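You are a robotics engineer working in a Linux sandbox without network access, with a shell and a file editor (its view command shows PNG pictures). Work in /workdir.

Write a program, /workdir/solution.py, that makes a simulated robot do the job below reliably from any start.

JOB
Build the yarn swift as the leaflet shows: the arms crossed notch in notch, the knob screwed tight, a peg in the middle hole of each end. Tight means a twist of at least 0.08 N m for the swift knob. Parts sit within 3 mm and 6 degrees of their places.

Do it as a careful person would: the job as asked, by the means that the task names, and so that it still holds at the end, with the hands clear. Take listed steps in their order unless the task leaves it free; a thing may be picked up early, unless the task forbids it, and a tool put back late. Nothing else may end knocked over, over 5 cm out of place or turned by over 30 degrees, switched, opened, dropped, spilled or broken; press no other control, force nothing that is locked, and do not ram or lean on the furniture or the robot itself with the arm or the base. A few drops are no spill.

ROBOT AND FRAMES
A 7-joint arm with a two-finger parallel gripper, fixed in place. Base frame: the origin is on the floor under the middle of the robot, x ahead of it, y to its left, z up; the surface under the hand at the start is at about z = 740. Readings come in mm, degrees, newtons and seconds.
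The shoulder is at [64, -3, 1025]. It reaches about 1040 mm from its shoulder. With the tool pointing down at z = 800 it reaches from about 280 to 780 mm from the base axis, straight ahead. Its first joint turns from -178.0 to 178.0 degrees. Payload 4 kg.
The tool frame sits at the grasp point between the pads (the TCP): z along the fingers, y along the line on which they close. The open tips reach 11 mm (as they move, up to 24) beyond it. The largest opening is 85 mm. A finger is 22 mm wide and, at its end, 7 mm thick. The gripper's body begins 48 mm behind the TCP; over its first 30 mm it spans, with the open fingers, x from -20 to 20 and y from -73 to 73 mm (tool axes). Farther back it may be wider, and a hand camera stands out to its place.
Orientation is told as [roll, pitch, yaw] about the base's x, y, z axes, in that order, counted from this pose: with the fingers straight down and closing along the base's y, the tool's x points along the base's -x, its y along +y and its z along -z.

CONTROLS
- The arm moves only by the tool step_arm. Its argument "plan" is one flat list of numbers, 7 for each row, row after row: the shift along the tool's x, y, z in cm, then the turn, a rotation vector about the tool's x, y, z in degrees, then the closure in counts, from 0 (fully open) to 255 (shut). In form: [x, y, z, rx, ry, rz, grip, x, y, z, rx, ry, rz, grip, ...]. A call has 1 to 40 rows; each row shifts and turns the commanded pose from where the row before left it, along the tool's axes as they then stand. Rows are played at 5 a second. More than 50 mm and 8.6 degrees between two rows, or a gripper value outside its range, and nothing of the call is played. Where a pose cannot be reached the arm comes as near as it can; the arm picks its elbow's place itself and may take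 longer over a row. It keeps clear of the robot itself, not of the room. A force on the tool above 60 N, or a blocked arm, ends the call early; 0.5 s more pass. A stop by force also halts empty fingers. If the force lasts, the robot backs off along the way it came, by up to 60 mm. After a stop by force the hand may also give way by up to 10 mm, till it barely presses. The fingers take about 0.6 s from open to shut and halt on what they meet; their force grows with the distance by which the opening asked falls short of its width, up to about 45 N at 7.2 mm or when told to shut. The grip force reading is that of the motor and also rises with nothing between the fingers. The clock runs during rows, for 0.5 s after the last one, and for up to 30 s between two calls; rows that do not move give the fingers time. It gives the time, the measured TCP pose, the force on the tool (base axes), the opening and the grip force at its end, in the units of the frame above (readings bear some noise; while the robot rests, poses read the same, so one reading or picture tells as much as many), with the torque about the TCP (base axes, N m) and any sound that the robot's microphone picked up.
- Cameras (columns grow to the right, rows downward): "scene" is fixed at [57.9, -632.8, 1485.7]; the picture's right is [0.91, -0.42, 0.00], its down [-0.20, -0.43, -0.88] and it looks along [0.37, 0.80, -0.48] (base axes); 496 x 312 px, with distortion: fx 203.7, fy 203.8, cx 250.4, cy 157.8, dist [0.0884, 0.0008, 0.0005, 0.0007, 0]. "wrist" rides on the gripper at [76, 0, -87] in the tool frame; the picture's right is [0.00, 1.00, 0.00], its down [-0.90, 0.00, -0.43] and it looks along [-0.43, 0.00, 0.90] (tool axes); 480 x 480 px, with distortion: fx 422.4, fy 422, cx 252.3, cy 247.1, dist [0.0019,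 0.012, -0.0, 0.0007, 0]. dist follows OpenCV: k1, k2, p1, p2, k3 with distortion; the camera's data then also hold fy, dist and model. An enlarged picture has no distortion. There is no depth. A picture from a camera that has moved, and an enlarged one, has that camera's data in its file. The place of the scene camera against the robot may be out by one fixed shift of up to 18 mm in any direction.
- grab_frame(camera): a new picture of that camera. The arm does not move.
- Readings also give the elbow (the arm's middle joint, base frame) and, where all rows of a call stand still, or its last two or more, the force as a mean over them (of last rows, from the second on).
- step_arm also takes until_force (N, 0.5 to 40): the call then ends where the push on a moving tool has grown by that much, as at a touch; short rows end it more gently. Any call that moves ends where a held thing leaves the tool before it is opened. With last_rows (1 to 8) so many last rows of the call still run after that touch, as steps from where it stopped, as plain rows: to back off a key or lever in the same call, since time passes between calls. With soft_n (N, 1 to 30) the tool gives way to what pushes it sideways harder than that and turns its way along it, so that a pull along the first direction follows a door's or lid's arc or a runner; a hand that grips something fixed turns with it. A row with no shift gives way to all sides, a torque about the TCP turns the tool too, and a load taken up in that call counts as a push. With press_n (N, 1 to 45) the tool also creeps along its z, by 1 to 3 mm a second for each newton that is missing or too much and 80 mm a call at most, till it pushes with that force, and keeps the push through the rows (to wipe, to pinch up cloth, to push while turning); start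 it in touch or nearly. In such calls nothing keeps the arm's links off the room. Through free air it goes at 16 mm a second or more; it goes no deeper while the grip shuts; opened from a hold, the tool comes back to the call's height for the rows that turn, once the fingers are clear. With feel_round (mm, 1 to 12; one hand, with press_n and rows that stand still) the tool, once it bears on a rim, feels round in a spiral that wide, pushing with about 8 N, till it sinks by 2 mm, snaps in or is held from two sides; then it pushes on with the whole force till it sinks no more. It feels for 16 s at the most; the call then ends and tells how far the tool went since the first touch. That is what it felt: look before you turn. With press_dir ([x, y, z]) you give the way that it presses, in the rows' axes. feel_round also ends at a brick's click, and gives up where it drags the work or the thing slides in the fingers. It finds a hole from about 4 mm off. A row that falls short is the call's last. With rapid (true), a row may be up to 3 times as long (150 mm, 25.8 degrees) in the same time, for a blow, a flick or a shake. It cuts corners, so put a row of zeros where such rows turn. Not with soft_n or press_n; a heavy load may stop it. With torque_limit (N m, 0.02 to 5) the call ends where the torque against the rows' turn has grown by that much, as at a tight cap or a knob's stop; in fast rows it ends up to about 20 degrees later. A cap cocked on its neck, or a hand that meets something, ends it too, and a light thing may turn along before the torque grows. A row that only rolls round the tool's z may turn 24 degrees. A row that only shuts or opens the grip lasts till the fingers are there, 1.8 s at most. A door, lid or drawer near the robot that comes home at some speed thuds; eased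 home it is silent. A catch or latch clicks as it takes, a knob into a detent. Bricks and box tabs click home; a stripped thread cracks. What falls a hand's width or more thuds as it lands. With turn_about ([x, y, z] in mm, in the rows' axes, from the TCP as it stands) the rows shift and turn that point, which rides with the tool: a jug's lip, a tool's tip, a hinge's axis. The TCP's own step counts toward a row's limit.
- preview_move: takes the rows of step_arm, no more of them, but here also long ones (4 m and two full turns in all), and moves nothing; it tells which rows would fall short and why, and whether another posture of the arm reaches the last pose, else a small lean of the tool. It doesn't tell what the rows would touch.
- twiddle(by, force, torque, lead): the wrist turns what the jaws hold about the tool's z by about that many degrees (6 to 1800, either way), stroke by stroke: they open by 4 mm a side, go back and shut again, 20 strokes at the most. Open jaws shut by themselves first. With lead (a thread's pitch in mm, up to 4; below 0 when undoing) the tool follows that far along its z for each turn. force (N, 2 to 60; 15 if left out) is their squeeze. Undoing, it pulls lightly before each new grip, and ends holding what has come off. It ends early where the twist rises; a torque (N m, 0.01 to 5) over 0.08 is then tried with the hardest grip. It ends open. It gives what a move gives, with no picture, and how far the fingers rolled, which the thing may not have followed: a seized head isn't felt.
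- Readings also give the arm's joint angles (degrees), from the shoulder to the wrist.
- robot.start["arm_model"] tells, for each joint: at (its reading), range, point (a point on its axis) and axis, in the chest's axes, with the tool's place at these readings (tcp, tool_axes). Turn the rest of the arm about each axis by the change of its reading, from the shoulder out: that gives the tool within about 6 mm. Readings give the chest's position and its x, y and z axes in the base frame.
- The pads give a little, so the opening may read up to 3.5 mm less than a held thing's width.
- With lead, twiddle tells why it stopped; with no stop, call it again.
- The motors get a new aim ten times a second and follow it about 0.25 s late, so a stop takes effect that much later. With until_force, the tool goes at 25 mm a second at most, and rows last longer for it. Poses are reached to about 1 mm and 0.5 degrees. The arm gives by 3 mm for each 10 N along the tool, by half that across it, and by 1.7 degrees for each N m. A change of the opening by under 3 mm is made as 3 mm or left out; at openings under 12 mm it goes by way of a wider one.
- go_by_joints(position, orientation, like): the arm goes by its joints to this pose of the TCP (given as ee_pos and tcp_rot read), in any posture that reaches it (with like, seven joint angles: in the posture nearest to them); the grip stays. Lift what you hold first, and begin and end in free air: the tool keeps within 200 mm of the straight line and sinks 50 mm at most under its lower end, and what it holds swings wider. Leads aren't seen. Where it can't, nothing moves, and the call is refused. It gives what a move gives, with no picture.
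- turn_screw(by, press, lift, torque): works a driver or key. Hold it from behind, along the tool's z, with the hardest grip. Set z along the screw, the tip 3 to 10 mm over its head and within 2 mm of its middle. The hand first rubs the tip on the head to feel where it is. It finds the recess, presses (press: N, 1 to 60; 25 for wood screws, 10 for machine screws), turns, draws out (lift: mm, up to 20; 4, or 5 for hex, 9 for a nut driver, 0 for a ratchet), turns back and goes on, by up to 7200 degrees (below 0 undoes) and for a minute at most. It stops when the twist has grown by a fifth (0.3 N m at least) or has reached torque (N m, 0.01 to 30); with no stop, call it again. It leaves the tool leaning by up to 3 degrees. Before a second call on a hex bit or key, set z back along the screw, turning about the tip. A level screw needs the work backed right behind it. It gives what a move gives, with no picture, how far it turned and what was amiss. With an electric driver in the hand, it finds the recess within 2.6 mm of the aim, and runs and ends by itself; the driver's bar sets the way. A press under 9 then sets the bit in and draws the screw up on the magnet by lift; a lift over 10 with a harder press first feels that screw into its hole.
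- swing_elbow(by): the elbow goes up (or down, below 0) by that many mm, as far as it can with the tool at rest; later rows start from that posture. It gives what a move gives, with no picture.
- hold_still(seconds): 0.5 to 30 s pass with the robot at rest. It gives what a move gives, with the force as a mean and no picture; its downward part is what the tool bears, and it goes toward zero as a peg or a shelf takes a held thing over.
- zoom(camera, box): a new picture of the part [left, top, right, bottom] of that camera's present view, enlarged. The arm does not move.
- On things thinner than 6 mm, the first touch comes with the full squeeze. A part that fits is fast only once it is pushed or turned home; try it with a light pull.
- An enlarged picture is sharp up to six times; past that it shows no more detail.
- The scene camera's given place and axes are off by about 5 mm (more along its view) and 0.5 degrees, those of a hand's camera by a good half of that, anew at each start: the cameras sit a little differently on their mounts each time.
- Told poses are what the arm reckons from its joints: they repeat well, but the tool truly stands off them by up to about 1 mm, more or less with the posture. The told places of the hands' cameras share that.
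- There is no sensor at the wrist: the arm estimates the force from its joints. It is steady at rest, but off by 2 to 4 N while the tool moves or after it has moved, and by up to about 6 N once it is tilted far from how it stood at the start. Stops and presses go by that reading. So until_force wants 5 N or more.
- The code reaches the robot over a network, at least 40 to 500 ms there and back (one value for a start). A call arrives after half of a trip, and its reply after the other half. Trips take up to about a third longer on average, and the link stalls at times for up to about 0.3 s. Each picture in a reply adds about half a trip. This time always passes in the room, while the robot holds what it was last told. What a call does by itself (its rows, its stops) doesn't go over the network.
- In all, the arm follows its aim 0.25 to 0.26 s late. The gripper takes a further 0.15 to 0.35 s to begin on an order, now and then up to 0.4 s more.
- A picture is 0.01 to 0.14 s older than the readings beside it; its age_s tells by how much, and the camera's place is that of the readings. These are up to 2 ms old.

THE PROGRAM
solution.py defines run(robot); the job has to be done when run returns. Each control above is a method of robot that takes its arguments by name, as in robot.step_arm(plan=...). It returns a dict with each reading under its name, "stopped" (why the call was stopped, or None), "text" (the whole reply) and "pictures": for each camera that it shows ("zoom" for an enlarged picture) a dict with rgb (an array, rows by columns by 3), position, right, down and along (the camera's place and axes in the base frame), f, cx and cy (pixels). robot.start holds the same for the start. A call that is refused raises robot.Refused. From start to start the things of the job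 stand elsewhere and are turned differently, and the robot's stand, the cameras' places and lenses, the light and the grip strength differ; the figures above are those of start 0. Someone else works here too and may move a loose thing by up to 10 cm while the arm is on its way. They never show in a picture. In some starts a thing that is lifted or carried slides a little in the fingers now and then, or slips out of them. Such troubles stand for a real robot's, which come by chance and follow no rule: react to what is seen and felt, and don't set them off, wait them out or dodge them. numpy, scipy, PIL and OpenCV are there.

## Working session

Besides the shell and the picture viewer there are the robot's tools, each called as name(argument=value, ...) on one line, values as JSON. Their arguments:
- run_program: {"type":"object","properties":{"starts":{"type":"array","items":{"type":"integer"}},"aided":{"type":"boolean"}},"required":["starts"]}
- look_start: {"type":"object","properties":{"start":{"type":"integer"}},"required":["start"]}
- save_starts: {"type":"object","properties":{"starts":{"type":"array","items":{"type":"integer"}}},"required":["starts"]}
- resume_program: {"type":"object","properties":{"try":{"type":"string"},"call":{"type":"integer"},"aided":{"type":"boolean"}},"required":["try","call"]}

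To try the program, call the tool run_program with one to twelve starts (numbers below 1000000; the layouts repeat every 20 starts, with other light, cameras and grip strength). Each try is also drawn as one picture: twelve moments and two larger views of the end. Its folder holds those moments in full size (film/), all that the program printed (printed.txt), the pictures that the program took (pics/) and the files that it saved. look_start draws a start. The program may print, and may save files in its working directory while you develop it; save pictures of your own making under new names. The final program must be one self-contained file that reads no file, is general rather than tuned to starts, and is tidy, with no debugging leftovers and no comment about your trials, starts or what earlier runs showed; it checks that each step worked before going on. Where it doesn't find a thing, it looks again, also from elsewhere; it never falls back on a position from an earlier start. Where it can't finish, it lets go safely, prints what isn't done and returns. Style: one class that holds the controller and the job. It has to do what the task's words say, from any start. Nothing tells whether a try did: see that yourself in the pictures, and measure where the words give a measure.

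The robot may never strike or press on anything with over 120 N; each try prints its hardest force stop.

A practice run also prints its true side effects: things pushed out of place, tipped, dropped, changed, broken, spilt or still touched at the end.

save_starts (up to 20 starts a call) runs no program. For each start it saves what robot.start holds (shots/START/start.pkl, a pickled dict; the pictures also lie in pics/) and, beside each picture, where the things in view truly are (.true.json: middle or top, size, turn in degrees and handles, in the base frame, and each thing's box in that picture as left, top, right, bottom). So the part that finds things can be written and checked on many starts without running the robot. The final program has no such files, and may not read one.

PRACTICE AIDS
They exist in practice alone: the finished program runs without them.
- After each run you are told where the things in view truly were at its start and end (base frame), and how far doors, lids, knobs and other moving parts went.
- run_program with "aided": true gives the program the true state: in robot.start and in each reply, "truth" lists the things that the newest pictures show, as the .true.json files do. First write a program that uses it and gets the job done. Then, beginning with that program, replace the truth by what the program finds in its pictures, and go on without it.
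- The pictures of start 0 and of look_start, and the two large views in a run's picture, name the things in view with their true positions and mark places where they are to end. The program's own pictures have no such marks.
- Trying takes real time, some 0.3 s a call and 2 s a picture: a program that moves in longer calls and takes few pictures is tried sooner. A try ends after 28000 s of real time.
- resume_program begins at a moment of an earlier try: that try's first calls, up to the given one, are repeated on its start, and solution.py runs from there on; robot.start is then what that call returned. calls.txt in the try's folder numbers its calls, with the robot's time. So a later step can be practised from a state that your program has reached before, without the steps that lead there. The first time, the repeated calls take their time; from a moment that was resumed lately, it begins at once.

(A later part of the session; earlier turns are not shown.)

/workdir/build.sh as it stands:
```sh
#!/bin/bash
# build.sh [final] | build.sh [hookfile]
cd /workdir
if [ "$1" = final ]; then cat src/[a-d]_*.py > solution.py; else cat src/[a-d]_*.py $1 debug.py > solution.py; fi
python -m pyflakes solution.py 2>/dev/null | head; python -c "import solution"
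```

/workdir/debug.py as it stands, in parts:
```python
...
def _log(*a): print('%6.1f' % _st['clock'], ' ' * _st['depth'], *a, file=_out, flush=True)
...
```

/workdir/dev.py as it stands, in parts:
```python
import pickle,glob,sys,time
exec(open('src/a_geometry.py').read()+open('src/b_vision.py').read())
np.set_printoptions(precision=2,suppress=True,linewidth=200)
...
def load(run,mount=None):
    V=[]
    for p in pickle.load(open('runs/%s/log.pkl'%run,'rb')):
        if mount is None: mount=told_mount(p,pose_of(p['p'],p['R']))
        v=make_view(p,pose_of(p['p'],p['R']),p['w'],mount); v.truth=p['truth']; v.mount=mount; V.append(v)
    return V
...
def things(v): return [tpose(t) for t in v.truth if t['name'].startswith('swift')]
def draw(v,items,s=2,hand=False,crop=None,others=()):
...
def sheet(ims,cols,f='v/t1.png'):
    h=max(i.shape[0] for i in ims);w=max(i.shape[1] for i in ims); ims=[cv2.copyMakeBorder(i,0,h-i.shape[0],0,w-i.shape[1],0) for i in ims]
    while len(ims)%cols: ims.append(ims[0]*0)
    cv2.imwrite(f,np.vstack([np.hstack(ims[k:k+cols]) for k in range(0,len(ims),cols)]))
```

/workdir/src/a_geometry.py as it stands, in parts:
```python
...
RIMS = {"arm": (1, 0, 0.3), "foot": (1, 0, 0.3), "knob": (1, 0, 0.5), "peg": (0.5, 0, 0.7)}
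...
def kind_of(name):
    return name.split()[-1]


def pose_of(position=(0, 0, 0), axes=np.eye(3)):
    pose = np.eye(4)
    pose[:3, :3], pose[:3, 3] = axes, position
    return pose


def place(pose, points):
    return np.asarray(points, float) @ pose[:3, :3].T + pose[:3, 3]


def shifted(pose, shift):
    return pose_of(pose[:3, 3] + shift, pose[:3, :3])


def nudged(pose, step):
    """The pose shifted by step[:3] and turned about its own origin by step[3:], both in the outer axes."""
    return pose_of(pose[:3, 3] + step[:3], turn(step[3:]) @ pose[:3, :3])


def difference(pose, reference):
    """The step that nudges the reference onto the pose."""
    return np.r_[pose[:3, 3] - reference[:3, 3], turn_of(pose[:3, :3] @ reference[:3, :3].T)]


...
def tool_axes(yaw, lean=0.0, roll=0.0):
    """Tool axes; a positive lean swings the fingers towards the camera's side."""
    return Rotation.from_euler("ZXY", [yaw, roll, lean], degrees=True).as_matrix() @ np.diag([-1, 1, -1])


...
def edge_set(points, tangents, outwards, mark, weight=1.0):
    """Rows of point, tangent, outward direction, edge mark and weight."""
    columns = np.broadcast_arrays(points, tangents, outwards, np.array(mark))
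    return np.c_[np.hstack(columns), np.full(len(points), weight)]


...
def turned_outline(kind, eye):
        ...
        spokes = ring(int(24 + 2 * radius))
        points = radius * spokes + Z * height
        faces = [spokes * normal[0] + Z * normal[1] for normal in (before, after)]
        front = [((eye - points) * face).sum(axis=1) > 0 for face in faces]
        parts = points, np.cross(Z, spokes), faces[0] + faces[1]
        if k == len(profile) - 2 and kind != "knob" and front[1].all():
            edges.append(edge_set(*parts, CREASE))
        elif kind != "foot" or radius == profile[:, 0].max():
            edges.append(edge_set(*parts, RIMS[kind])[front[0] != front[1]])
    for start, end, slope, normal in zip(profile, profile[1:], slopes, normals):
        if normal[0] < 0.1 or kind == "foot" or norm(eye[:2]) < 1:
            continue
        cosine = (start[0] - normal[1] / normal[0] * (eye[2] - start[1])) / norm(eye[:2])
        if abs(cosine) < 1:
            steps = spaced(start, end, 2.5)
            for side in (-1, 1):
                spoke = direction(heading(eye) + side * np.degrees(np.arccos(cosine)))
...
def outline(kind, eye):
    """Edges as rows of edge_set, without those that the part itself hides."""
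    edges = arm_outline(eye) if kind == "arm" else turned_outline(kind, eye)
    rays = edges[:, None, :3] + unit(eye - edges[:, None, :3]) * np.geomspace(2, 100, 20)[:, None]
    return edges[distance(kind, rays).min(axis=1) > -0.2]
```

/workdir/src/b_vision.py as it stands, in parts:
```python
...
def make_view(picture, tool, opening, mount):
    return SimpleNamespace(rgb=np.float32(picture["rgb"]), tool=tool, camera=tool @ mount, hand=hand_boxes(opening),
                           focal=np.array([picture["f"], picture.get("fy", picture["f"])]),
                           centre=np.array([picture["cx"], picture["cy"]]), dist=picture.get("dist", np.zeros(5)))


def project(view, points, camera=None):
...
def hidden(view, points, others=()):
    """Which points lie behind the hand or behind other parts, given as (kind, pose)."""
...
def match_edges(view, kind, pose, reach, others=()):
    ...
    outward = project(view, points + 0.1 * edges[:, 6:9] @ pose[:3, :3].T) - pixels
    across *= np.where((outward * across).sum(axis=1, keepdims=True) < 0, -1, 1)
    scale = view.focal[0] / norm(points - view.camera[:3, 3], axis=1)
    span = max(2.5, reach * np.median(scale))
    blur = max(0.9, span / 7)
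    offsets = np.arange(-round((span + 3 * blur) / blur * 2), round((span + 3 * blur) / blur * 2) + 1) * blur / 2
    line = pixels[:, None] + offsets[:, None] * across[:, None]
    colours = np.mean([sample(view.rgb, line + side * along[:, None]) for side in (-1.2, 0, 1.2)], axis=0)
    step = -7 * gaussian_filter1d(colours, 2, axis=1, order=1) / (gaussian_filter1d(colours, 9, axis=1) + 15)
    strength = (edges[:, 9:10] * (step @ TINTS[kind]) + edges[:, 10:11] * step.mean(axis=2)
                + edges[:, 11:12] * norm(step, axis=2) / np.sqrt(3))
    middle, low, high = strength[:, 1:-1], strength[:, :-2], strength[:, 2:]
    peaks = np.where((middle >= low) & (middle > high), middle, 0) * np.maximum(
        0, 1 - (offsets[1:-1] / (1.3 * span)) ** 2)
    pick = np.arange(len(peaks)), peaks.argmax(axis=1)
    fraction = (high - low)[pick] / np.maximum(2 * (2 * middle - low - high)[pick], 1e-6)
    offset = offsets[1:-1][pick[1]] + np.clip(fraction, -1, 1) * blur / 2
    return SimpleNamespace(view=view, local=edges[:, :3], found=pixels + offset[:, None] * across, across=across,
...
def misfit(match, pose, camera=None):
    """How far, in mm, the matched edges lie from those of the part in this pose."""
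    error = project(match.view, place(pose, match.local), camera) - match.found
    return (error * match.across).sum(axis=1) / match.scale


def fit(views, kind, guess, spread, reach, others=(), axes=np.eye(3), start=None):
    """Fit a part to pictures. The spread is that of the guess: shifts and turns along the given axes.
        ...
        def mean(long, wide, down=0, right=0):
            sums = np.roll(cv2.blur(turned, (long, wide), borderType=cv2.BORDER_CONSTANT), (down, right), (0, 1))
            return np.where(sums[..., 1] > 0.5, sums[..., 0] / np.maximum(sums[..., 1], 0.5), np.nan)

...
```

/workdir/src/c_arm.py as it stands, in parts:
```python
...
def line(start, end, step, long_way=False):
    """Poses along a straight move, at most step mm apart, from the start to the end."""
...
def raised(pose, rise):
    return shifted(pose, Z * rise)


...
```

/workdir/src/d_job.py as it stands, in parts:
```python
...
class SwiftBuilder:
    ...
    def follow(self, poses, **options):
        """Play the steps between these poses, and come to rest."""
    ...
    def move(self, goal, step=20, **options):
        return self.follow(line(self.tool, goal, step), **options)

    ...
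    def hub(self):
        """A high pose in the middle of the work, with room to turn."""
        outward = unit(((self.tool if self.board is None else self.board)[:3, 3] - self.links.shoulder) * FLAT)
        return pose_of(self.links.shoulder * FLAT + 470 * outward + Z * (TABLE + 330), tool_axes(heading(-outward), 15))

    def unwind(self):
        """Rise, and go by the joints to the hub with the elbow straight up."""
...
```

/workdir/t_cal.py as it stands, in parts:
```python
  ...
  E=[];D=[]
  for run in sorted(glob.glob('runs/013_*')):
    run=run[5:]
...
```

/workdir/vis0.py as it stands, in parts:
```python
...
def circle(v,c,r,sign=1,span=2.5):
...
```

```bash
cd /workdir; wc -l runs/020_start0/log.txt; grep -v "^.\{7,14\}travel" runs/020_start0/log.txt | head -150 | cut -c1-190
```

```text
3209 runs/020_start0/log.txt
   0.0  unwind
   8.1  survey
   8.1   find foot
  10.3    LOOK 0 <366.2 433.2 1098.7|-125.4 25.2 -0.2>
  10.3    rough foot 1 0.12 [329.63 376.93 749.26] ax [ 0.05 -0.25 57.3 ] h 0.0
  10.3    rough foot 1 0.11 [468.76 384.23 748.91] ax [-0.    0.05 57.3 ] h 0.0
  10.3    rough foot 1 0.13 [484.75 535.   749.66] ax [ 0.04  0.   57.3 ] h -0.0
  14.2    LOOK 1 <109.3 528.9 1097.7|-95.3 24.7 0.1>
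  19.7    LOOK 2 <542.4 221.2 1097.7|-155.4 25.0 -0.1>
  19.7    rough foot 1 0.95 [620.2  283.2  747.25] ax [-0.27 -0.28 57.3 ] h -0.0
  19.7    rough foot 1 0.05 [739.13  95.83 749.1 ] ax [ 0.01 -0.06 57.3 ] h -0.0
  19.7    confirm foot .
  22.4     LOOK 3 <592.3 270.2 1002.3|-153.6 25.3 0.0>
  26.6     LOOK 4 <621.8 348.3 994.0|-93.2 -0.4 -0.3>
  26.6     rough foot 2 0.83 [620.56 281.81 749.47] ax [ 0.34  0.13 57.3 ] h -0.0
  26.6      = True sc 0.83 n 561 [620.78 281.9  749.  ] ax [ 0.  -0.  57.3] h -0.0 err [-0.2 -0.1  0. ] tilt 0 yaw -45.0
  26.6   find lower arm .
  30.9    LOOK 5 <531.9 238.4 1098.5|-153.2 25.5 -0.3>
  30.9    rough lower arm 1 0.89 0.87 0.58 0.57 [541.13 201.74 755.67] ax [ -0.05   0.72 -57.3 ] h 135.4
  30.9    rough lower arm 1 0.91 0.84 0.53 0.53 [500.61 162.1  756.09] ax [-1.37 -0.63 57.28] h 135.6
  30.9    rough lower arm 1 0.34 0.33 0.31 0.31 [418.24 347.08 758.82] ax [ -2.29   1.77 -57.23] h 125.1
  30.9    rough lower arm 1 0.31 0.30 0.29 0.27 [765.58 141.57 757.99] ax [ 1.11 -2.52 57.23] h 36.2
  30.9    confirm lower arm .
  37.6     LOOK 6 <471.3 152.2 975.9|-159.7 24.7 0.3>
  41.8     LOOK 7 <510.8 226.3 967.5|-99.8 0.1 0.0>
  41.8     rough lower arm 2 0.81 0.76 0.50 0.50 [500.73 161.31 757.19] ax [-0.07  0.14 57.3 ] h 135.5
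  41.8      = True sc 0.81 n 297 [500.73 161.31 758.  ] ax [-0.  -0.  57.3] h 135.5 err [-0.3 -0.7  0. ] tilt 0 yaw -45.0
  41.8   find upper arm .
  47.1    LOOK 8 <531.9 239.4 1098.5|-153.3 25.0 -0.1>
  47.1    rough upper arm 1 0.88 0.86 0.57 0.57 [540.13 202.5  755.31] ax [  0.6    0.08 -57.3 ] h 135.4
  47.1    rough upper arm 1 0.36 0.27 0.27 0.25 [684.95  87.17 758.7 ] ax [  7.98   3.64 -56.62] h 41.2
  47.1    rough upper arm 1 0.25 0.24 0.21 0.18 [783.93 173.3  758.76] ax [  0.24   0.18 -57.3 ] h 144.7
  47.1    rough upper arm 1 0.30 0.25 0.25 0.25 [778.93 165.55 760.41] ax [  2.68  -0.55 -57.23] h 163.2
  47.1    confirm upper arm .
  53.5     LOOK 9 <511.8 190.8 974.6|-157.3 25.2 0.2>
  57.7     LOOK 10 <546.7 268.5 967.3|-97.2 0.0 -0.1>
  57.7     rough upper arm 2 0.81 0.75 0.52 0.50 [541.36 201.2  756.98] ax [ -0.16  -0.17 -57.3 ] h 135.4
  57.7      = True sc 0.81 n 303 [541.36 201.2  758.  ] ax [ -0.    0.  -57.3] h 135.4 err [-0.6 -0.8  0. ] tilt 180 yaw -45.0
  57.7   calibrate_camera
  63.0    LOOK 11 <553.2 230.0 973.0|-154.9 24.9 -0.2>
  67.7    LOOK 12 <567.8 287.7 928.2|-75.5 -0.1 -0.1>
  72.1    LOOK 13 <578.1 241.1 877.5|-154.9 12.1 0.2>
  76.5    LOOK 14 <609.7 202.9 928.5|124.9 0.1 0.0>
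  76.5    refit foot . . 8
  76.5      = True sc 0.88 n 1122 [621.11 282.58 749.95] ax [-0.01 -0.   57.3 ] h -0.0 err [0.1 0.6 1. ] tilt 0 yaw -45.0
  76.5    refit lower arm . . 8
  76.5      = True sc 0.91 n 325 [501.27 162.01 758.28] ax [-0.   0.  57.3] h 135.2 err [0.3 0.  0.3] tilt 0 yaw -45.0
  76.5    refit upper arm . . 8
  76.5      = True sc 0.94 n 438 [541.39 202.3  758.18] ax [ -0.    0.  -57.3] h 135.2 err [-0.6  0.3  0.2] tilt 180 yaw -45.0
  76.5    refit foot . . 3
  76.5      = True sc 0.88 n 1122 [621.19 282.51 749.99] ax [-0.01 -0.   57.3 ] h -0.0 err [0.2 0.5 1. ] tilt 0 yaw -45.0
  76.5    refit lower arm . . 3
  76.5      = True sc 0.91 n 324 [501.15 162.17 758.37] ax [-0.  -0.  57.3] h 135.1 err [0.1 0.2 0.4] tilt 0 yaw -45.0
  76.5    refit upper arm . . 3
  76.5      = True sc 0.94 n 438 [541.34 202.41 758.29] ax [  0.    0.  -57.3] h 135.1 err [-0.7  0.4  0.3] tilt 180 yaw -45.0
  76.5    refit foot . . 2
  76.5      = True sc 0.88 n 1122 [621.21 282.48 749.99] ax [-0.01 -0.   57.3 ] h -0.0 err [0.2 0.5 1. ] tilt 0 yaw -45.0
  76.5    refit lower arm . . 2
  76.5      = True sc 0.92 n 324 [501.1  162.22 758.37] ax [-0.  -0.  57.3] h 135.1 err [0.1 0.2 0.4] tilt 0 yaw -45.0
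  76.5    refit upper arm . . 2
  76.5      = True sc 0.94 n 438 [541.32 202.43 758.3 ] ax [  0.    0.  -57.3] h 135.0 err [-0.7  0.4  0.3] tilt 180 yaw -45.0
  76.5     mount [ 78.01   0.4  -88.86] 749.6812135470589
  76.5   find_pegs
  84.8    LOOK 15 <409.4 451.6 1098.1|-128.2 25.0 -0.1>
  87.8    LOOK 16 <386.4 432.3 931.3|-126.8 25.0 0.0>
  91.8    LOOK 17 <414.9 441.9 935.3|-57.1 15.1 0.0>
  91.8   find knob .
  97.7    LOOK 18 <770.7 99.8 1095.1|-172.3 25.0 0.0>
  97.7    rough knob 1 0.99 0.98 0.63 0.62 [799.53 160.83 745.83] ax [-0.16 -3.93 57.16] h 0.0
  97.7    rough knob 1 0.61 0.60 0.58 0.57 [1051.93   38.84  754.86] ax [ 42.66 -38.17   2.63] h -41.6
  97.7    confirm knob .
 102.2     LOOK 19 <768.1 153.6 855.8|-167.7 24.9 0.0>
 105.9     LOOK 20 <789.2 132.1 855.5|-108.1 24.0 0.0>
 105.9     rough knob 2 0.95 0.95 0.46 0.46 [800.03 160.25 745.48] ax [-2.1  -3.2  57.17] h -0.3
 105.9      = True sc 0.95 n 130 [800.03 160.25 745.48] ax [-2.1  -3.2  57.17] h -0.3 err [-0.4  0.5 -3.6] tilt 0 yaw -144.0
 105.9  park knob
 105.9   grasp knob .
 105.9    plan knob . None
 105.9      = <799.6 159.5 779.0|-164.9 25.0 -2.5>
 111.5    LOOK 21 <799.2 159.4 849.6|-164.6 24.9 -2.5>
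 111.5    refit knob . . 4
 111.5      = True sc 0.79 n 67 [799.21 160.2  745.48] ax [-2.1  -3.2  57.17] h -0.3 err [-1.3  0.5 -3.5] tilt 0 yaw -144.0
 111.5    feel_to <798.7 159.5 785.0|-164.9 25.0 -2.5>
 115.1      = True [ 0.66  0.13 -0.58 -0.03  0.07  0.26] F [-0.5, -0.7, -0.2]
 115.1    LOOK 22 <799.4 159.6 784.4|-164.6 24.9 -2.5>
 115.1    refit knob . . 4
 115.1      = True sc 0.85 n 66 [798.89 159.78 745.57] ax [-2.12 -3.19 57.17] h -0.3 err [-1.6  0.1 -3.5] tilt 0 yaw -144.0
 115.1    settle <798.4 159.1 779.1|-164.9 25.0 -2.5> .
 122.4      = None [-0.6   0.84  0.03  0.16 -0.28 -0.4 ] F [0.3, -1.6, -0.6]
 123.6     = True
 123.6   lift
 123.6    feel_to <797.9 159.7 804.2|-165.3 25.3 -2.6>
 125.6      = True [ 0.2 -0.4  0.6  0.   0.   0. ] F [-0.7, -1.7, -0.7]
 125.6    LOOK 23 <798.1 159.3 804.8|-165.3 25.3 -2.6>
 125.6    check_hold .
 125.6      in hand [-12.48   0.63  30.23] [ 21.88  -0.36 -52.96] sc 0.74 w 29.2 err [-1.  -1.1 -2.9] tilt 0 yaw -144.0
 125.6   put_down
 128.5    LOOK 24 <784.2 234.1 817.4|-165.2 22.5 -0.4>
 128.5    check_hold .
 128.5      in hand [-12.06   0.26  29.69] [ 21.92  -0.64 -52.94] sc 0.87 w 29.2 err [-0.6  0.2 -1.6] tilt 3 yaw -144.0
 128.5    feel_to <783.7 232.9 782.2|-165.2 22.5 -0.6> 3 6
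 132.0      = True [-1.28 -0.11 -0.32 -0.09  0.39 -0.09] F [-0.2, -1.3, -0.5]
 132.0    release
 136.0     LOOK 25 <782.5 232.6 851.9|-165.3 22.2 -0.6>
 136.0     refit knob . . 3
 136.0       = True sc 0.89 n 67 [782.83 232.69 749.46] ax [ 0.18 -0.08 57.3 ] h -0.2 err [-0.1  0.7  0.5] tilt 0 yaw -146.0
 136.0      = True
 136.0  fit_arm lower arm
 136.0   grasp lower arm .
 136.0    plan lower arm . None
 136.0      = <478.4 184.8 775.6|135.1 0.0 -0.0>
 141.6    LOOK 26 <479.3 184.4 846.1|135.2 -0.2 0.1>
 141.6    refit lower arm . . 4
 141.6      = True sc 0.82 n 100 [501.18 162.07 758.44] ax [ 0.08 -0.09 57.3 ] h 135.0 err [0.2 0.1 0.4] tilt 0 yaw -45.0
 141.6    feel_to <478.6 184.7 781.8|135.0 -0.1 -0.0>
 145.2      = True [-0.36 -0.66  0.04 -0.23 -0.22  0.18] F [-0.7, 0.3, -1.1]
 145.2    LOOK 27 <478.2 184.0 781.8|135.2 0.2 0.0>
 145.2    refit lower arm . . 4
 145.2      = True sc 0.81 n 52 [501.11 162.08 758.46] ax [ 0.07 -0.1  57.3 ] h 135.0 err [0.1 0.1 0.5] tilt 0 yaw -45.0
 145.2    settle <478.5 184.7 775.8|135.0 -0.1 -0.0> .
 152.7      = None [ 0.12  0.14  0.02  0.19 -0.07  0.35] F [-0.3, 0.1, 1.1]
 153.9     = True
 153.9   lift
 153.9    feel_to <478.5 184.5 800.4|135.1 -0.1 0.1>
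 155.9      = True [ 0.4   0.2   0.7  -0.    0.14  0.  ] F [0.0, -0.3, -0.1]
 155.9    LOOK 28 <478.9 184.7 801.1|135.1 -0.2 0.2>
 155.9    check_hold .
 155.9      in hand [32.01  0.23 16.55] [  0.09   0.11 -57.3 ] sc 0.91 w 25.9 err [ 0.3 -0.1  1.4] tilt 0 yaw -45.0
 159.6   LOOK 29 <566.8 272.6 866.8|135.4 -0.1 -0.1>
 159.6   check_hold .
 159.6     in hand [31.88  0.24 16.85] [ -0.08   0.14 -57.3 ] sc 0.91 w 25.9 err [0.3 0.1 0.9] tilt 0 yaw -45.0
 159.6   refit foot . . 4
 159.6     = True sc 0.84 n 198 [621.71 282.48 750.01] ax [-0.01 -0.03 57.3 ] h -0.0 err [0.7 0.5 1. ] tilt 0 yaw -45.0
 162.1   settle <599.3 305.1 850.6|135.3 -0.1 0.1> .
 171.3     = None [ 0.34 -0.08 -0.27 -0.45 -0.09  0.3 ] F [0.0, 0.4, 0.3]
 171.3   feel_to <599.3 305.1 839.6|135.3 -0.1 0.1> 2
 173.3     = True [ 0.04  0.02 -0.47 -0.02 -0.23 -0.2 ] F [0.9, 0.8, 1.2]
 173.3   feel_to <599.3 305.1 829.6|135.3 -0.1 0.1> 4
 174.7     = True [-0.46  0.02 -0.07  0.26  0.34  0.3 ] F [0.2, -0.9, 0.8]
 174.7   settle <599.3 305.1 826.6|135.3 -0.1 0.1>
 180.8     = None [ 0.44  0.12 -0.27 -0.24  0.27  0.3 ] F [-1.3, -1.0, -0.5]
 180.8   feel_to <599.3 305.1 816.1|135.3 -0.1 0.1> 2
 182.8     = True [ 0.24 -0.08  0.73  0.05 -0.3   0.2 ] F [-0.6, -0.9, 0.8]
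 182.8   release
 187.2    LOOK 30 <599.2 305.1 887.2|135.5 0.1 -0.1>
 187.2    refit lower arm . . 3
 187.2      = True sc 0.87 n 90 [622.4  282.27 799.8 ] ax [-0.34  0.05 57.3 ] h 135.3 err [0.4 0.3 1.8] tilt 0 yaw -45.0
 187.2     = True
 187.2  fit_arm upper arm
 187.2   grasp upper arm .
```

```bash
cd /workdir && awk '$1>225 && $1<290' runs/020_start0/log.txt | head -60 | cut -c1-190; tail -1 runs/020_start0/log.txt; ls -la runs/020_start0 | head; du -sh runs
```

```text
 226.6     = True [-0.02  0.35  0.15  0.11  0.18 -0.22] F [0.6, -0.9, -0.4]
 226.6   feel_to <598.7 259.4 829.2|-134.4 0.2 1.0> 4
 228.0     = True [ 0.28 -0.25 -0.25 -0.17 -0.25  0.28] F [0.3, -0.7, -0.5]
 228.0   settle <598.7 259.4 826.2|-134.4 0.2 1.0>
 234.2     = None [ 0.08  0.05 -0.05 -0.03 -0.11 -0.22] F [-0.1, 0.0, 0.5]
 234.2   feel_to <598.7 259.4 815.7|-134.4 0.2 1.0> 2
 235.9    STOP stopped in row 5: the force on the tool changed by as much as was asked; the commanded pose now lies on the row's line, as far along as the tool got None [599.0, 259.2, 825.0]
 237.4    STOP stopped in row 5: the force on the tool changed by as much as was asked; the commanded pose now lies on the row's line, as far along as the tool got None [598.8, 259.2, 825.0]
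 237.4     = False [ 0.08 -0.25  9.25  0.11 -0.25 -0.02] F [-0.4, -0.5, 1.8]
 240.0   travel <630.9 228.0 867.2|-134.4 0.2 1.0>
 242.3   LOOK 35 <630.6 227.7 867.1|-134.2 0.3 1.2>
 242.3   check_hold .
 242.3     in hand [32.14  0.1  16.74] [-0.1   0.01 57.3 ] sc 0.83 w 25.9 err [0.4 0.5 0.5] tilt 179 yaw 46.0
 242.3   refit foot . . 4
 242.3     = True sc 0.85 n 96 [621.37 282.17 750.05] ax [-0.   -0.01 57.3 ] h -0.0 err [0.4 0.2 1. ] tilt 0 yaw -45.0
 242.3   refit lower arm . . 4
 242.3     = True sc 0.65 n 55 [622.43 282.42 799.69] ax [-0.75  0.53 57.29] h 135.4 err [0.4 0.4 1.7] tilt 0 yaw -45.0
 242.3   travel <598.5 259.5 863.3|-134.7 0.2 0.9>
 244.8   settle <598.5 259.5 850.3|-134.7 0.2 0.9> .
 253.9     = None [ 0.03  0.07  0.02  0.04 -0.18 -0.01] F [-0.4, 0.1, -0.9]
 253.9   feel_to <598.5 259.5 839.3|-134.7 0.2 0.9> 2
 255.9     = True [ 0.63 -0.03 -0.08  0.04 -0.18 -0.01] F [-0.1, 0.3, 0.8]
 255.9   feel_to <598.5 259.5 829.3|-134.7 0.2 0.9> 4
 257.4     = True [-0.57  0.47 -0.08  0.03  0.24 -0.01] F [0.3, -0.2, 0.0]
 257.4   settle <598.5 259.5 826.3|-134.7 0.2 0.9>
 263.4     = None [-0.37  0.27 -0.38 -0.11  0.38 -0.01] F [0.6, -0.2, 0.2]
 263.4   feel_to <598.5 259.5 815.8|-134.7 0.2 0.9> 2
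 265.2    STOP stopped in row 6: the force on the tool changed by as much as was asked; the commanded pose now lies on the row's line, as far along as the tool got None [598.7, 259.4, 823.9]
 266.9    STOP stopped in row 5: the force on the tool changed by as much as was asked; the commanded pose now lies on the row's line, as far along as the tool got None [598.5, 259.5, 822.6]
 268.5     = True [ 0.43 -0.13  0.72  0.18  0.24 -0.01] F [0.1, 0.0, 0.0]
 268.5   release
 272.6    LOOK 36 <598.8 259.5 886.9|-134.7 0.2 0.6>
 272.6    refit upper arm . . 3
 272.6      = True sc 0.91 n 84 [622.11 282.52 799.9 ] ax [  0.5   -0.34 -57.3 ] h -134.6 err [1.1 0.5 1.9] tilt 180 yaw 45.0
 272.6     = True
 272.6  fit_knob
 272.6   grasp knob . .
 272.6    plan knob . .
 272.6     = False
 272.6   park knob
 272.6    grasp knob .
 272.6     plan knob . None
 272.6       = <782.9 232.7 778.1|-150.0 25.0 -0.0>
 274.2     travel <782.9 232.7 848.1|-150.0 25.0 -0.0>
 277.3     LOOK 37 <783.5 232.9 848.5|-150.1 24.9 0.2>
 277.3     refit knob . . 4
 277.3       = True sc 0.88 n 65 [783.   232.67 749.64] ax [-0.    0.01 57.3 ] h -0.2 err [-0.   0.7  0.6] tilt 0 yaw -146.0
 277.3     feel_to <783.0 232.7 784.0|-150.0 25.0 0.0>
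 280.9       = True [ 0.11  0.23 -0.72  0.19 -0.12 -0.06] F [-0.2, -0.7, 1.1]
 280.9     LOOK 38 <783.1 232.9 783.3|-150.1 25.2 -0.1>
 280.9     refit knob . . 4
 280.9       = True sc 0.88 n 66 [782.99 232.37 749.7 ] ax [-0.03  0.   57.3 ] h -0.2 err [-0.   0.4  0.7] tilt 0 yaw -146.0
 280.9     settle <783.0 232.4 778.1|-150.0 25.0 0.0> .
 288.3       = None [ 0.32  0.13  0.91  0.18 -0.1  -0.06] F [1.4, -0.8, 1.1]
2453.8  cpu 65.22377217
total 128408
drwxr-xr-x  4 agent agent      4096 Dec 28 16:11 .
drwxr-xr-x 44 agent agent      4096 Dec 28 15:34 ..
-rw-r--r--  1 agent agent     41990 Jan  1  1970 calls.txt
drwxr-xr-x  2 agent agent      4096 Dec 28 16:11 film
-rw-r--r--  1 agent agent   1591932 Jan  1  1970 film.png
-rw-r--r--  1 agent agent    174512 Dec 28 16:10 log.txt
drwxr-xr-x  2 agent agent     36864 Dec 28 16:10 pics
-rw-r--r--  1 agent agent       683 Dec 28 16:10 printed.txt
-rw-r--r--  1 agent agent     72652 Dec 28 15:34 solution.py
783M	runs
```

```bash
cd /workdir && rm -rf runs/020_start0/pics && cat > h_servo.py <<'E'


def HOOK(b):
    def run():
        b.unwind()
        g = pose_of((600, 280, 900), tool_axes(-135))
        b.move(raised(g, 30)); b.move(g, 8)
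        def show(tag): _log(tag, difference(b.tool, g), b.robot_reply['joint angles'], b.robot_reply['ft_force'])
        old = b.note
        def note(r): b.robot_reply = r; return old(r)
        b.note = note
        for k in range(3): b.follow([b.tool] * 3); show('still')
        for k in range(8): b.move(g); show('iter')
        for k in range(3): b.follow([b.tool] * 3); show('still')
        for ax in (X, Z):
            for s in [0.25] * 6 + [-0.25] * 8: b.follow([b.tool, shifted(b.tool, ax * s)]); show('step %s %5.2f' % (ax, s))
    b.run = run
E
./build.sh h_servo.py
```

```text
(no output)
```

run_program(starts=[0])

```text
start 0: the program ran to its end; ended at 58 s after 46 calls; force stops 0; side effects: none; picture: runs/021_start0/film.png
truly, at the start (base frame, mm): swift arm middle [501.0, 162.0, 758.0], turned -45.0 degrees; swift arm middle [542.0, 202.0, 758.0], turned -45.0 degrees; swift peg middle [402.0, 410.0, 802.0], turned -45.0 degrees; swift peg middle [360.0, 452.0, 802.0], turned -45.0 degrees; swift peg middle [452.0, 459.0, 802.0], turned -45.0 degrees; swift peg middle [409.0, 502.0, 802.0], turned -45.0 degrees; swift knob middle [800.0, 159.0, 762.0], turned -144.0 degrees; yarn swift project board middle [597.0, 258.0, 752.0], turned -45.0 degrees
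truly, at the end (base frame, mm): swift arm middle [501.0, 162.0, 758.0], turned -45.0 degrees; swift arm middle [542.0, 202.0, 758.0], turned -45.0 degrees; swift peg middle [402.0, 410.0, 802.0], turned -45.0 degrees; swift peg middle [360.0, 452.0, 802.0], turned -45.0 degrees; swift peg middle [452.0, 459.0, 802.0], turned -45.0 degrees; swift peg middle [409.0, 502.0, 802.0], turned -45.0 degrees; swift knob middle [800.0, 159.0, 762.0], turned -144.0 degrees; swift foot middle [621.0, 282.0, 785.0], turned -45.0 degrees; yarn swift project board middle [597.0, 258.0, 752.0], turned -45.0 degrees; yarn swift leaflet middle [907.0, 441.0, 873.0], turned -46.0 degrees
```

```bash
cd /workdir && cat $(ls -d runs/*/ | tail -1)log.txt | cut -c1-170
```

```text
   0.0  unwind
  14.9  still [-0.2   0.4   0.3   0.07 -0.07 -0.1 ] [29.5, 47.3, 4.9, 61.3, -3.8, 71.4, 19.9] [-0.3, 0.0, 0.0]
  16.1  still [-0.2   0.4   0.3   0.07 -0.07 -0.1 ] [29.5, 47.3, 4.9, 61.3, -3.8, 71.4, 19.9] [-0.4, -0.1, 0.0]
  17.4  still [-0.2   0.4   0.3   0.07 -0.07 -0.1 ] [29.5, 47.3, 4.9, 61.3, -3.8, 71.4, 19.9] [-0.5, -0.1, 0.1]
  18.4  iter [ 0.    0.4  -0.8   0.07 -0.07 -0.1 ] [29.5, 47.3, 4.9, 61.4, -3.8, 71.3, 19.9] [-0.1, 0.0, -0.2]
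  19.4  iter [ 0.    0.4   0.5   0.07 -0.07 -0.1 ] [29.5, 47.3, 4.9, 61.3, -3.8, 71.4, 19.9] [-0.2, -0.1, -0.5]
  20.4  iter [ 0.   -0.7  -0.5  -0.    0.28  0.3 ] [29.3, 47.6, 4.8, 60.8, -3.8, 72.0, 20.4] [0.2, -0.8, 0.0]
  21.4  iter [ 0.5   0.1   0.6   0.    0.28 -0.2 ] [29.4, 47.7, 4.9, 60.5, -3.9, 72.3, 19.9] [0.6, -0.7, -0.5]
  22.4  iter [-0.5   0.4  -0.3  -0.28 -0.14 -0.2 ] [29.8, 47.4, 5.0, 61.3, -3.6, 71.4, 19.6] [0.8, -0.1, -0.6]
  23.4  iter [ 0.2   0.   -0.3   0.21 -0.35  0.3 ] [29.4, 47.1, 4.7, 61.8, -3.7, 70.8, 20.3] [1.4, -0.3, -0.5]
  24.5  iter [-0.1  -0.8   0.6  -0.    0.28  0.3 ] [29.3, 47.6, 4.7, 60.7, -3.8, 72.1, 20.4] [0.7, 0.1, -1.1]
  25.5  iter [-0.3   0.7  -0.5   0.    0.28 -0.2 ] [29.5, 47.6, 4.8, 60.8, -3.9, 72.0, 19.8] [0.8, 0.2, -0.6]
  26.7  still [-0.2   0.6  -0.3   0.    0.28 -0.2 ] [29.5, 47.6, 4.8, 60.8, -3.9, 72.0, 19.8] [0.6, 0.2, -0.6]
  27.9  still [-0.2   0.6  -0.4   0.    0.28 -0.2 ] [29.5, 47.6, 4.8, 60.8, -3.9, 72.0, 19.8] [0.3, 0.1, -0.6]
  29.1  still [-0.2   0.6  -0.4   0.    0.28 -0.2 ] [29.5, 47.6, 4.8, 60.8, -3.9, 72.0, 19.8] [0.6, 0.0, -0.7]
  30.1  step [1. 0. 0.]  0.25 [ 0.5   0.1  -0.5   0.    0.28 -0.2 ] [29.4, 47.7, 4.8, 60.6, -3.9, 72.1, 19.9] [0.2, -0.2, -0.5]
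  31.1  step [1. 0. 0.]  0.25 [ 0.5   0.1  -0.4   0.    0.28 -0.2 ] [29.4, 47.7, 4.8, 60.6, -3.9, 72.1, 19.9] [0.0, -0.3, -0.7]
  32.2  step [1. 0. 0.]  0.25 [ 0.5   0.1  -0.4   0.    0.28 -0.2 ] [29.4, 47.7, 4.8, 60.6, -3.9, 72.1, 19.9] [0.1, -0.1, -0.7]
  33.2  step [1. 0. 0.]  0.25 [ 0.5   0.1  -0.4   0.    0.28 -0.2 ] [29.4, 47.7, 4.8, 60.6, -3.9, 72.1, 19.9] [0.2, -0.2, -0.6]
  34.2  step [1. 0. 0.]  0.25 [ 1.3   0.5   0.    0.    0.28 -0.2 ] [29.4, 47.8, 4.8, 60.2, -3.9, 72.3, 19.8] [0.0, -1.0, 0.0]
  35.2  step [1. 0. 0.]  0.25 [ 1.3   0.5   0.    0.    0.28 -0.2 ] [29.4, 47.8, 4.8, 60.2, -3.9, 72.3, 19.8] [0.0, -0.9, 0.2]
  36.3  step [1. 0. 0.] -0.25 [ 1.3   0.5   0.    0.    0.28 -0.2 ] [29.4, 47.8, 4.8, 60.2, -3.9, 72.3, 19.8] [0.0, -0.9, 0.1]
  37.3  step [1. 0. 0.] -0.25 [ 1.3   0.5   0.    0.    0.28 -0.2 ] [29.4, 47.8, 4.8, 60.2, -3.9, 72.3, 19.8] [-0.2, -0.8, 0.0]
  38.3  step [1. 0. 0.] -0.25 [ 1.3   0.5   0.    0.    0.28 -0.2 ] [29.4, 47.8, 4.8, 60.2, -3.9, 72.3, 19.8] [-0.2, -0.9, 0.1]
  39.4  step [1. 0. 0.] -0.25 [ 0.5   0.8   0.3   0.    0.28 -0.2 ] [29.4, 47.7, 4.8, 60.4, -3.8, 72.2, 19.8] [0.4, -1.3, -0.1]
  40.4  step [1. 0. 0.] -0.25 [ 0.6   0.8   0.2   0.    0.28 -0.2 ] [29.4, 47.8, 4.8, 60.4, -3.8, 72.2, 19.8] [0.5, -1.1, -0.2]
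  41.4  step [1. 0. 0.] -0.25 [ 0.2   0.4   0.1   0.    0.28 -0.2 ] [29.4, 47.7, 4.8, 60.6, -3.8, 72.1, 19.8] [0.5, -1.1, -0.3]
  42.4  step [1. 0. 0.] -0.25 [ 0.2   0.4  -0.1   0.    0.28 -0.2 ] [29.4, 47.7, 4.8, 60.6, -3.8, 72.1, 19.8] [0.5, -1.1, -0.3]
  43.4  step [1. 0. 0.] -0.25 [ 0.2   0.4  -0.1   0.    0.28 -0.2 ] [29.4, 47.7, 4.8, 60.6, -3.8, 72.1, 19.8] [0.4, -1.3, -0.2]
  44.5  step [0. 0. 1.]  0.25 [ 0.2   0.4  -0.1   0.    0.28 -0.2 ] [29.4, 47.7, 4.8, 60.6, -3.8, 72.1, 19.8] [0.6, -1.2, -0.3]
  45.5  step [0. 0. 1.]  0.25 [ 0.2   0.4  -0.1   0.    0.28 -0.2 ] [29.4, 47.7, 4.8, 60.6, -3.8, 72.1, 19.8] [0.7, -1.2, -0.2]
  46.5  step [0. 0. 1.]  0.25 [ 0.2   0.5   0.9   0.    0.28 -0.2 ] [29.4, 47.6, 4.8, 60.5, -3.8, 72.2, 19.8] [0.6, -0.5, -0.4]
  47.5  step [0. 0. 1.]  0.25 [ 0.2   0.5   0.7   0.    0.28 -0.2 ] [29.4, 47.6, 4.8, 60.5, -3.8, 72.2, 19.8] [0.7, -0.9, 0.0]
  48.5  step [0. 0. 1.]  0.25 [ 0.2   0.5   0.7   0.    0.28 -0.2 ] [29.4, 47.6, 4.8, 60.5, -3.8, 72.2, 19.8] [0.8, -0.7, -0.1]
  49.5  step [0. 0. 1.]  0.25 [ 0.2   0.5   0.7   0.    0.28 -0.2 ] [29.4, 47.6, 4.8, 60.5, -3.8, 72.2, 19.8] [0.7, -0.6, -0.1]
  50.5  step [0. 0. 1.] -0.25 [ 0.2   0.5   0.7   0.    0.28 -0.2 ] [29.4, 47.6, 4.8, 60.5, -3.8, 72.2, 19.8] [0.6, -0.6, -0.1]
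  51.5  step [0. 0. 1.] -0.25 [ 0.2   0.5   0.7   0.    0.28 -0.2 ] [29.4, 47.6, 4.8, 60.5, -3.8, 72.2, 19.8] [0.8, -0.5, -0.4]
  52.5  step [0. 0. 1.] -0.25 [ 0.2   0.5   0.7   0.    0.28 -0.2 ] [29.4, 47.6, 4.8, 60.5, -3.8, 72.2, 19.8] [0.8, -0.5, -0.3]
  53.6  step [0. 0. 1.] -0.25 [ 0.2   0.5   0.7   0.    0.28 -0.2 ] [29.4, 47.6, 4.8, 60.5, -3.8, 72.2, 19.8] [0.9, -0.6, -0.2]
  54.6  step [0. 0. 1.] -0.25 [ 0.2   0.5  -0.5   0.    0.28 -0.2 ] [29.4, 47.7, 4.8, 60.6, -3.8, 72.1, 19.8] [0.5, -0.4, 0.1]
  55.6  step [0. 0. 1.] -0.25 [ 0.2   0.5  -0.4   0.    0.28 -0.2 ] [29.4, 47.7, 4.8, 60.6, -3.8, 72.1, 19.8] [0.5, -0.4, 0.1]
  56.6  step [0. 0. 1.] -0.25 [ 0.2   0.5  -0.4   0.    0.28 -0.2 ] [29.4, 47.7, 4.8, 60.6, -3.8, 72.1, 19.8] [0.6, -0.4, 0.1]
  57.6  step [0. 0. 1.] -0.25 [ 0.2   0.5  -0.4   0.    0.28 -0.2 ] [29.4, 47.7, 4.8, 60.6, -3.8, 72.1, 19.8] [0.5, -0.5, 0.1]
  57.6  cpu 0.497631299
```

```bash
cd /workdir && cat > h_servo.py <<'E'


def HOOK(b):
    def run():
        b.unwind()
        aim = [b.hub()]
        def go(g, step=20, **k): b.follow(line(aim[0], g, step), **k); aim[0] = g
        for g in (pose_of((600, 280, 900), tool_axes(-135)), pose_of((500, 400, 920), tool_axes(-150, 25))):
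            go(raised(g, 30)); go(g, 8)
            for tag, d, step in (('up3', [0, 0, 3, 0, 0, 0], 20), ('mix', [2, -2, 3, .7, .7, 1], 20), ('up10 slow', [0, 0, 10, 0, 0, 0], 1.5), ('mix2', [-4, 4, 6, 0, 0, 0], 3)):
                E = []
                for k in range(5): go(nudged(g, np.array(d, float))); go(g, step); E.append(difference(b.tool, g))
                _log(tag, 'mean', np.mean(E, axis=0), 'sd', np.std(E, axis=0))
            E = []
            for k in range(10): gg = raised(g, -2 * k - 2); go(gg); E.append(difference(b.tool, gg))
            _log('stairs mean', np.mean(E, axis=0), 'sd', np.std(E, axis=0))
            E = []; rng = np.random.default_rng(0)
            for k in range(10): gg = nudged(g, rng.normal(size=6) * [8, 8, 8, 2, 2, 2]); go(gg); E.append(difference(b.tool, gg))
            _log('random mean', np.mean(E, axis=0), 'sd', np.std(E, axis=0))
    b.run = run
E
./build.sh h_servo.py
```

```text
(no output)
```

run_program(starts=[0], aided=true)

```text
start 0: the program ran to its end; ended at 159 s after 126 calls; force stops 0; side effects: none; picture: runs/022_start0/film.png
truly, at the start (base frame, mm): swift arm middle [501.0, 162.0, 758.0], turned -45.0 degrees; swift arm middle [542.0, 202.0, 758.0], turned -45.0 degrees; swift peg middle [402.0, 410.0, 802.0], turned -45.0 degrees; swift peg middle [360.0, 452.0, 802.0], turned -45.0 degrees; swift peg middle [452.0, 459.0, 802.0], turned -45.0 degrees; swift peg middle [409.0, 502.0, 802.0], turned -45.0 degrees; swift knob middle [800.0, 159.0, 762.0], turned -144.0 degrees; yarn swift project board middle [597.0, 258.0, 752.0], turned -45.0 degrees
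truly, at the end (base frame, mm): swift arm middle [501.0, 162.0, 758.0], turned -45.0 degrees; swift arm middle [542.0, 202.0, 758.0], turned -45.0 degrees; swift peg middle [402.0, 410.0, 802.0], turned -45.0 degrees; swift peg middle [360.0, 452.0, 802.0], turned -45.0 degrees; swift peg middle [452.0, 459.0, 802.0], turned -45.0 degrees; swift peg middle [409.0, 502.0, 802.0], turned -45.0 degrees; swift knob middle [800.0, 159.0, 762.0], turned -144.0 degrees; yarn swift project board middle [597.0, 258.0, 752.0], turned -45.0 degrees; swift foot middle [621.0, 282.0, 785.0], turned -45.0 degrees; yarn swift leaflet middle [907.0, 441.0, 873.0], turned -46.0 degrees
```

```bash
cd /workdir && cat $(ls -d runs/*/ | tail -1)log.txt | cut -c1-170
```

```text
   0.0  unwind
  23.9  up3 mean [-0.06 -0.12 -0.38  0.2   0.06  0.1 ] sd [0.1  0.07 0.13 0.03 0.03 0.  ]
  34.0  mix mean [-0.2  -0.3   0.08  0.21  0.07  0.06] sd [0.21 0.21 0.17 0.   0.13 0.1 ]
  50.4  up10 slow mean [-0.22  0.04  0.54  0.21  0.21 -0.08] sd [0.21 0.15 0.52 0.   0.   0.04]
  62.5  mix2 mean [-0.08 -0.36  0.96  0.21  0.21 -0.1 ] sd [0.13 0.2  0.34 0.   0.   0.  ]
  72.7  stairs mean [-0.28 -0.64  0.75  0.21  0.21 -0.1 ] sd [0.1  0.08 0.09 0.   0.   0.  ]
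  84.5  random mean [-0.51 -0.09  1.34  0.02  0.07 -0.1 ] sd [0.14 0.16 0.37 0.13 0.14 0.13]
  98.8  up3 mean [-0.02 -0.32  0.84 -0.02  0.22 -0.06] sd [0.12 0.1  0.24 0.   0.   0.  ]
 108.9  mix mean [-0.4  -0.22  1.2  -0.02  0.17 -0.11] sd [0.14 0.07 0.18 0.03 0.06 0.04]
 125.1  up10 slow mean [-0.18  0.1   0.56 -0.02  0.22 -0.16] sd [0.27 0.3  0.29 0.   0.   0.  ]
 137.2  mix2 mean [-0.56  0.42  1.06 -0.02  0.22 -0.16] sd [0.3  0.21 0.1  0.   0.   0.  ]
 147.3  stairs mean [-0.73  0.39  1.34 -0.02  0.22 -0.16] sd [0.14 0.1  0.16 0.   0.   0.  ]
 159.2  random mean [-0.59  0.38  1.76 -0.03 -0.01  0.01] sd [0.19 0.21 0.4  0.1  0.09 0.12]
 159.2  cpu 0.687369897
```

```bash
cd /workdir && cat > t5.py <<'E'
exec(open('dev.py').read())
src=open('src/b_vision.py').read()
old='(gaussian_filter1d(colours, 9, axis=1) + 15)'
variants={'local':src,'const':src.replace(old,'(colours.mean(axis=1, keepdims=True) + 15)'),
 'g1.5':src.replace(old,'(colours.mean(axis=1, keepdims=True) + 8)/1.4').replace('    step = -7 *','    colours = 255*(np.maximum(colours,0)/255)**1.5\n    step = -7 *'),
 'g2.2':src.replace(old,'(colours.mean(axis=1, keepdims=True) + 4)/1.9').replace('    step = -7 *','    colours = 255*(np.maximum(colours,0)/255)**2.2\n    step = -7 *')}
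for tag,code in variants.items():
    exec(code); print(tag); R=[]
    for run in sorted(glob.glob('runs/013_*')):
        V=load(run[5:]); row=[]
        T=[t for t in things(V[0]) if t[0] in('arm','foot')]; T.sort(key=lambda t:(t[0],t[1][2,2]))
        k,p=T[0]; v=V[1]
        f=fit([v],k,p,[8,8,5,.3,.3,2],8,T[1:]); m=f.matches[0]; e=misfit(m,f.pose)
        hole=np.abs(m.local[:,1])<6; hole&=np.abs(m.local[:,0])<195; side=np.abs(m.local[:,1])>12
        row+=[f.score,-np.median(e[hole]*m.scale[hole]),-np.median(e[side]*m.scale[side])]
        kn=[(v,p) for v in V[-2:] for k,p in things(v) if k=='knob']
        if kn:
            v,p=kn[0]; a=fit([v],'knob',p,[5,5,.05,.1,.1,.01],6); m=a.matches[0]; row+=[a.score,-np.median(misfit(m,a.pose))]
        else: row+=[np.nan]*2
        R.append(row)
    print(np.array(R).T)
E
python t5.py
```

```text
local
[[ 0.84  0.73  0.85  0.8   0.68  0.83  0.66  0.77  0.89  0.72  0.94  0.93]
 [ 0.71  1.05  0.7   0.76  1.2   0.71  1.05  0.74  0.55  1.06  0.38  0.38]
 [ 0.05  0.14  0.05 -0.05  0.21  0.09  0.49  0.32 -0.05  0.37 -0.13 -0.07]
 [ 0.92  0.84  0.6   0.91  0.85  0.91  0.95  0.94  0.91  0.92  0.93  0.76]
 [ 0.05  0.09 -0.41 -0.13  0.05 -0.14  0.06  0.04 -0.09 -0.09 -0.08 -0.24]]
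const
[[ 0.91  0.83  0.92  0.87  0.79  0.9   0.78  0.86  0.94  0.85  0.94  0.95]
 [ 0.49  0.73  0.45  0.54  0.87  0.44  0.74  0.56  0.35  0.66  0.23  0.25]
 [-0.33 -0.13  0.01 -0.18 -0.21 -0.28 -0.   -0.09 -0.14 -0.08 -1.05 -0.17]
 [ 0.93  0.84  0.62  0.93  0.87  0.9   0.96  0.96  0.92  0.93  0.96  0.76]
 [ 0.09  0.12 -0.37 -0.12 -0.15 -0.07  0.07  0.07 -0.13 -0.11 -0.1  -0.28]]
g1.5
[[ 0.94  0.92  0.96  0.93  0.9   0.93  0.89  0.94  0.95  0.93  0.94  0.94]
 [ 0.25  0.43  0.22  0.25  0.43  0.17  0.36  0.27  0.18  0.35  0.09  0.08]
 [-1.04 -0.32 -0.14 -0.77 -0.58 -1.28 -0.36 -0.54 -0.58 -0.42 -1.63 -1.04]
 [ 0.94  0.79  0.64  0.95  0.88  0.92  0.93  0.96  0.92  0.92  0.96  0.77]
 [ 0.13  0.24 -0.31 -0.14 -0.13 -0.11  0.07  0.1  -0.14 -0.15 -0.08 -0.24]]
g2.2
[[ 0.93  0.94  0.96  0.93  0.93  0.92  0.91  0.94  0.94  0.94  0.93  0.93]
 [ 0.02  0.1   0.07  0.09  0.1  -0.02  0.08  0.06  0.01  0.06  0.   -0.04]
 [-1.44 -0.88 -0.49 -1.28 -1.48 -1.8  -1.04 -1.27 -0.94 -1.27 -1.88 -1.49]
 [ 0.95  0.73  0.66  0.97  0.92  0.94  0.91  0.94  0.9   0.85  0.89  0.79]
 [ 0.08  0.27 -0.17 -0.02 -0.23  0.02  0.05  0.11 -0.11 -0.09  0.1  -0.15]]
```

```bash
cd /workdir && python - <<'E'
s=open('src/b_vision.py').read()
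s=s.replace('''    step = -7 * gaussian_filter1d(colours, 2, axis=1, order=1) / (gaussian_filter1d(colours, 9, axis=1) + 15)
''','''    # Blur spreads bright over dark, except in linear light; so steps in brightness are placed there.
    gamma = 1 + 1.2 * edges[:, 10, None, None]
    colours = (np.maximum(colours, 0) + 15) ** gamma
    step = -7 * gaussian_filter1d(colours, 2, axis=1, order=1) / colours.mean(axis=1, keepdims=True) / gamma
''')
open('src/b_vision.py','w').write(s)
s=open('src/a_geometry.py').read()
s=s.replace('''edges.append(edge_set(*parts, RIMS[kind])[front[0] != front[1]])''','''edges.append(edge_set(*parts, RIMS[kind], 0.3 if kind == "foot" else 1)[front[0] != front[1]])''')
open('src/a_geometry.py','w').write(s)
E
cat >> dev.py <<'E'
def loadv(run):
    d=pickle.load(open(glob.glob('runs/%s*/views.pkl'%run)[0],'rb')); V=[]
    for p in d['views']:
        v=make_view(dict(p['picture'],rgb=cv2.imdecode(p['picture']['rgb'],1)),p['tool'],p['opening'],p['mount']); v.__dict__.update({k:p[k] for k in p if k not in('picture','tool')}); V.append(v)
    return V
def show(v,s=1.3,**k):
    items=[(kind_of(n),p) for n,p in v.parts.items()]
    im=draw(v,[],s=s)
    for n,(kk,P) in enumerate(items):
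        e=outline(kk,place(inv(P),v.camera[:3,3])); pts=place(P,e[:,:3]); h=hidden(v,pts,items[:n]+items[n+1:])
        for q in project(v,pts)[~h]: cv2.circle(im,tuple(np.int32(np.round(((q+.5)*s-.5)*8))),7,(0,255,0),-1,cv2.LINE_AA,3)
    return im
E
python - <<'E'
exec(open('dev.py').read())
R=[]
for run in sorted(glob.glob('runs/013_*')):
    V=load(run[5:]); row=[]
    for v in V[1:3]:
        p=[p for k,p in things(V[0]) if k=='foot'][0]
        f=fit([v],'foot',p,[8,8,5,.01,.01,.01],8); m=f.matches[0]; e=-misfit(m,f.pose); r=norm(m.local[:,:2],axis=1)
        row+=[np.median(e[r>60]),np.median(e[(r>10)&(r<20)]),np.median(e[r<5]),f.score]
    R.append(row)
print(np.array(R).T)
V=loadv('020'); sheet([show(V[i]) for i in (29,30,35)],3)
E
```

```text
[[ 0.17  0.27  0.08  0.14  0.23  0.13  0.36  0.39  0.12  0.23  0.13  0.03]
 [-0.31 -0.24 -0.38 -0.29 -0.32 -0.35 -0.26 -0.28 -0.37 -0.28 -0.36 -0.43]
 [-0.21 -0.23 -0.47 -0.37 -0.08 -0.36  0.36 -0.39  0.42  0.43  0.26 -0.07]
 [ 0.87  0.86  0.84  0.87  0.86  0.86  0.84  0.84  0.82  0.87  0.89  0.85]
 [ 0.41  0.8   0.35  0.33  0.36  0.13  0.26  0.86  0.29  0.4   1.18  0.28]
 [-0.2  -0.09 -0.23 -0.25 -0.16 -0.33 -0.28 -0.16 -0.24 -0.21 -0.1  -0.31]
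 [-0.07  0.05 -0.13 -0.1   0.   -0.2  -0.11 -0.08 -0.16  0.01 -0.07 -0.17]
 [ 0.88  0.83  0.84  0.9   0.87  0.82  0.87  0.81  0.91  0.86  0.82  0.9 ]]
```

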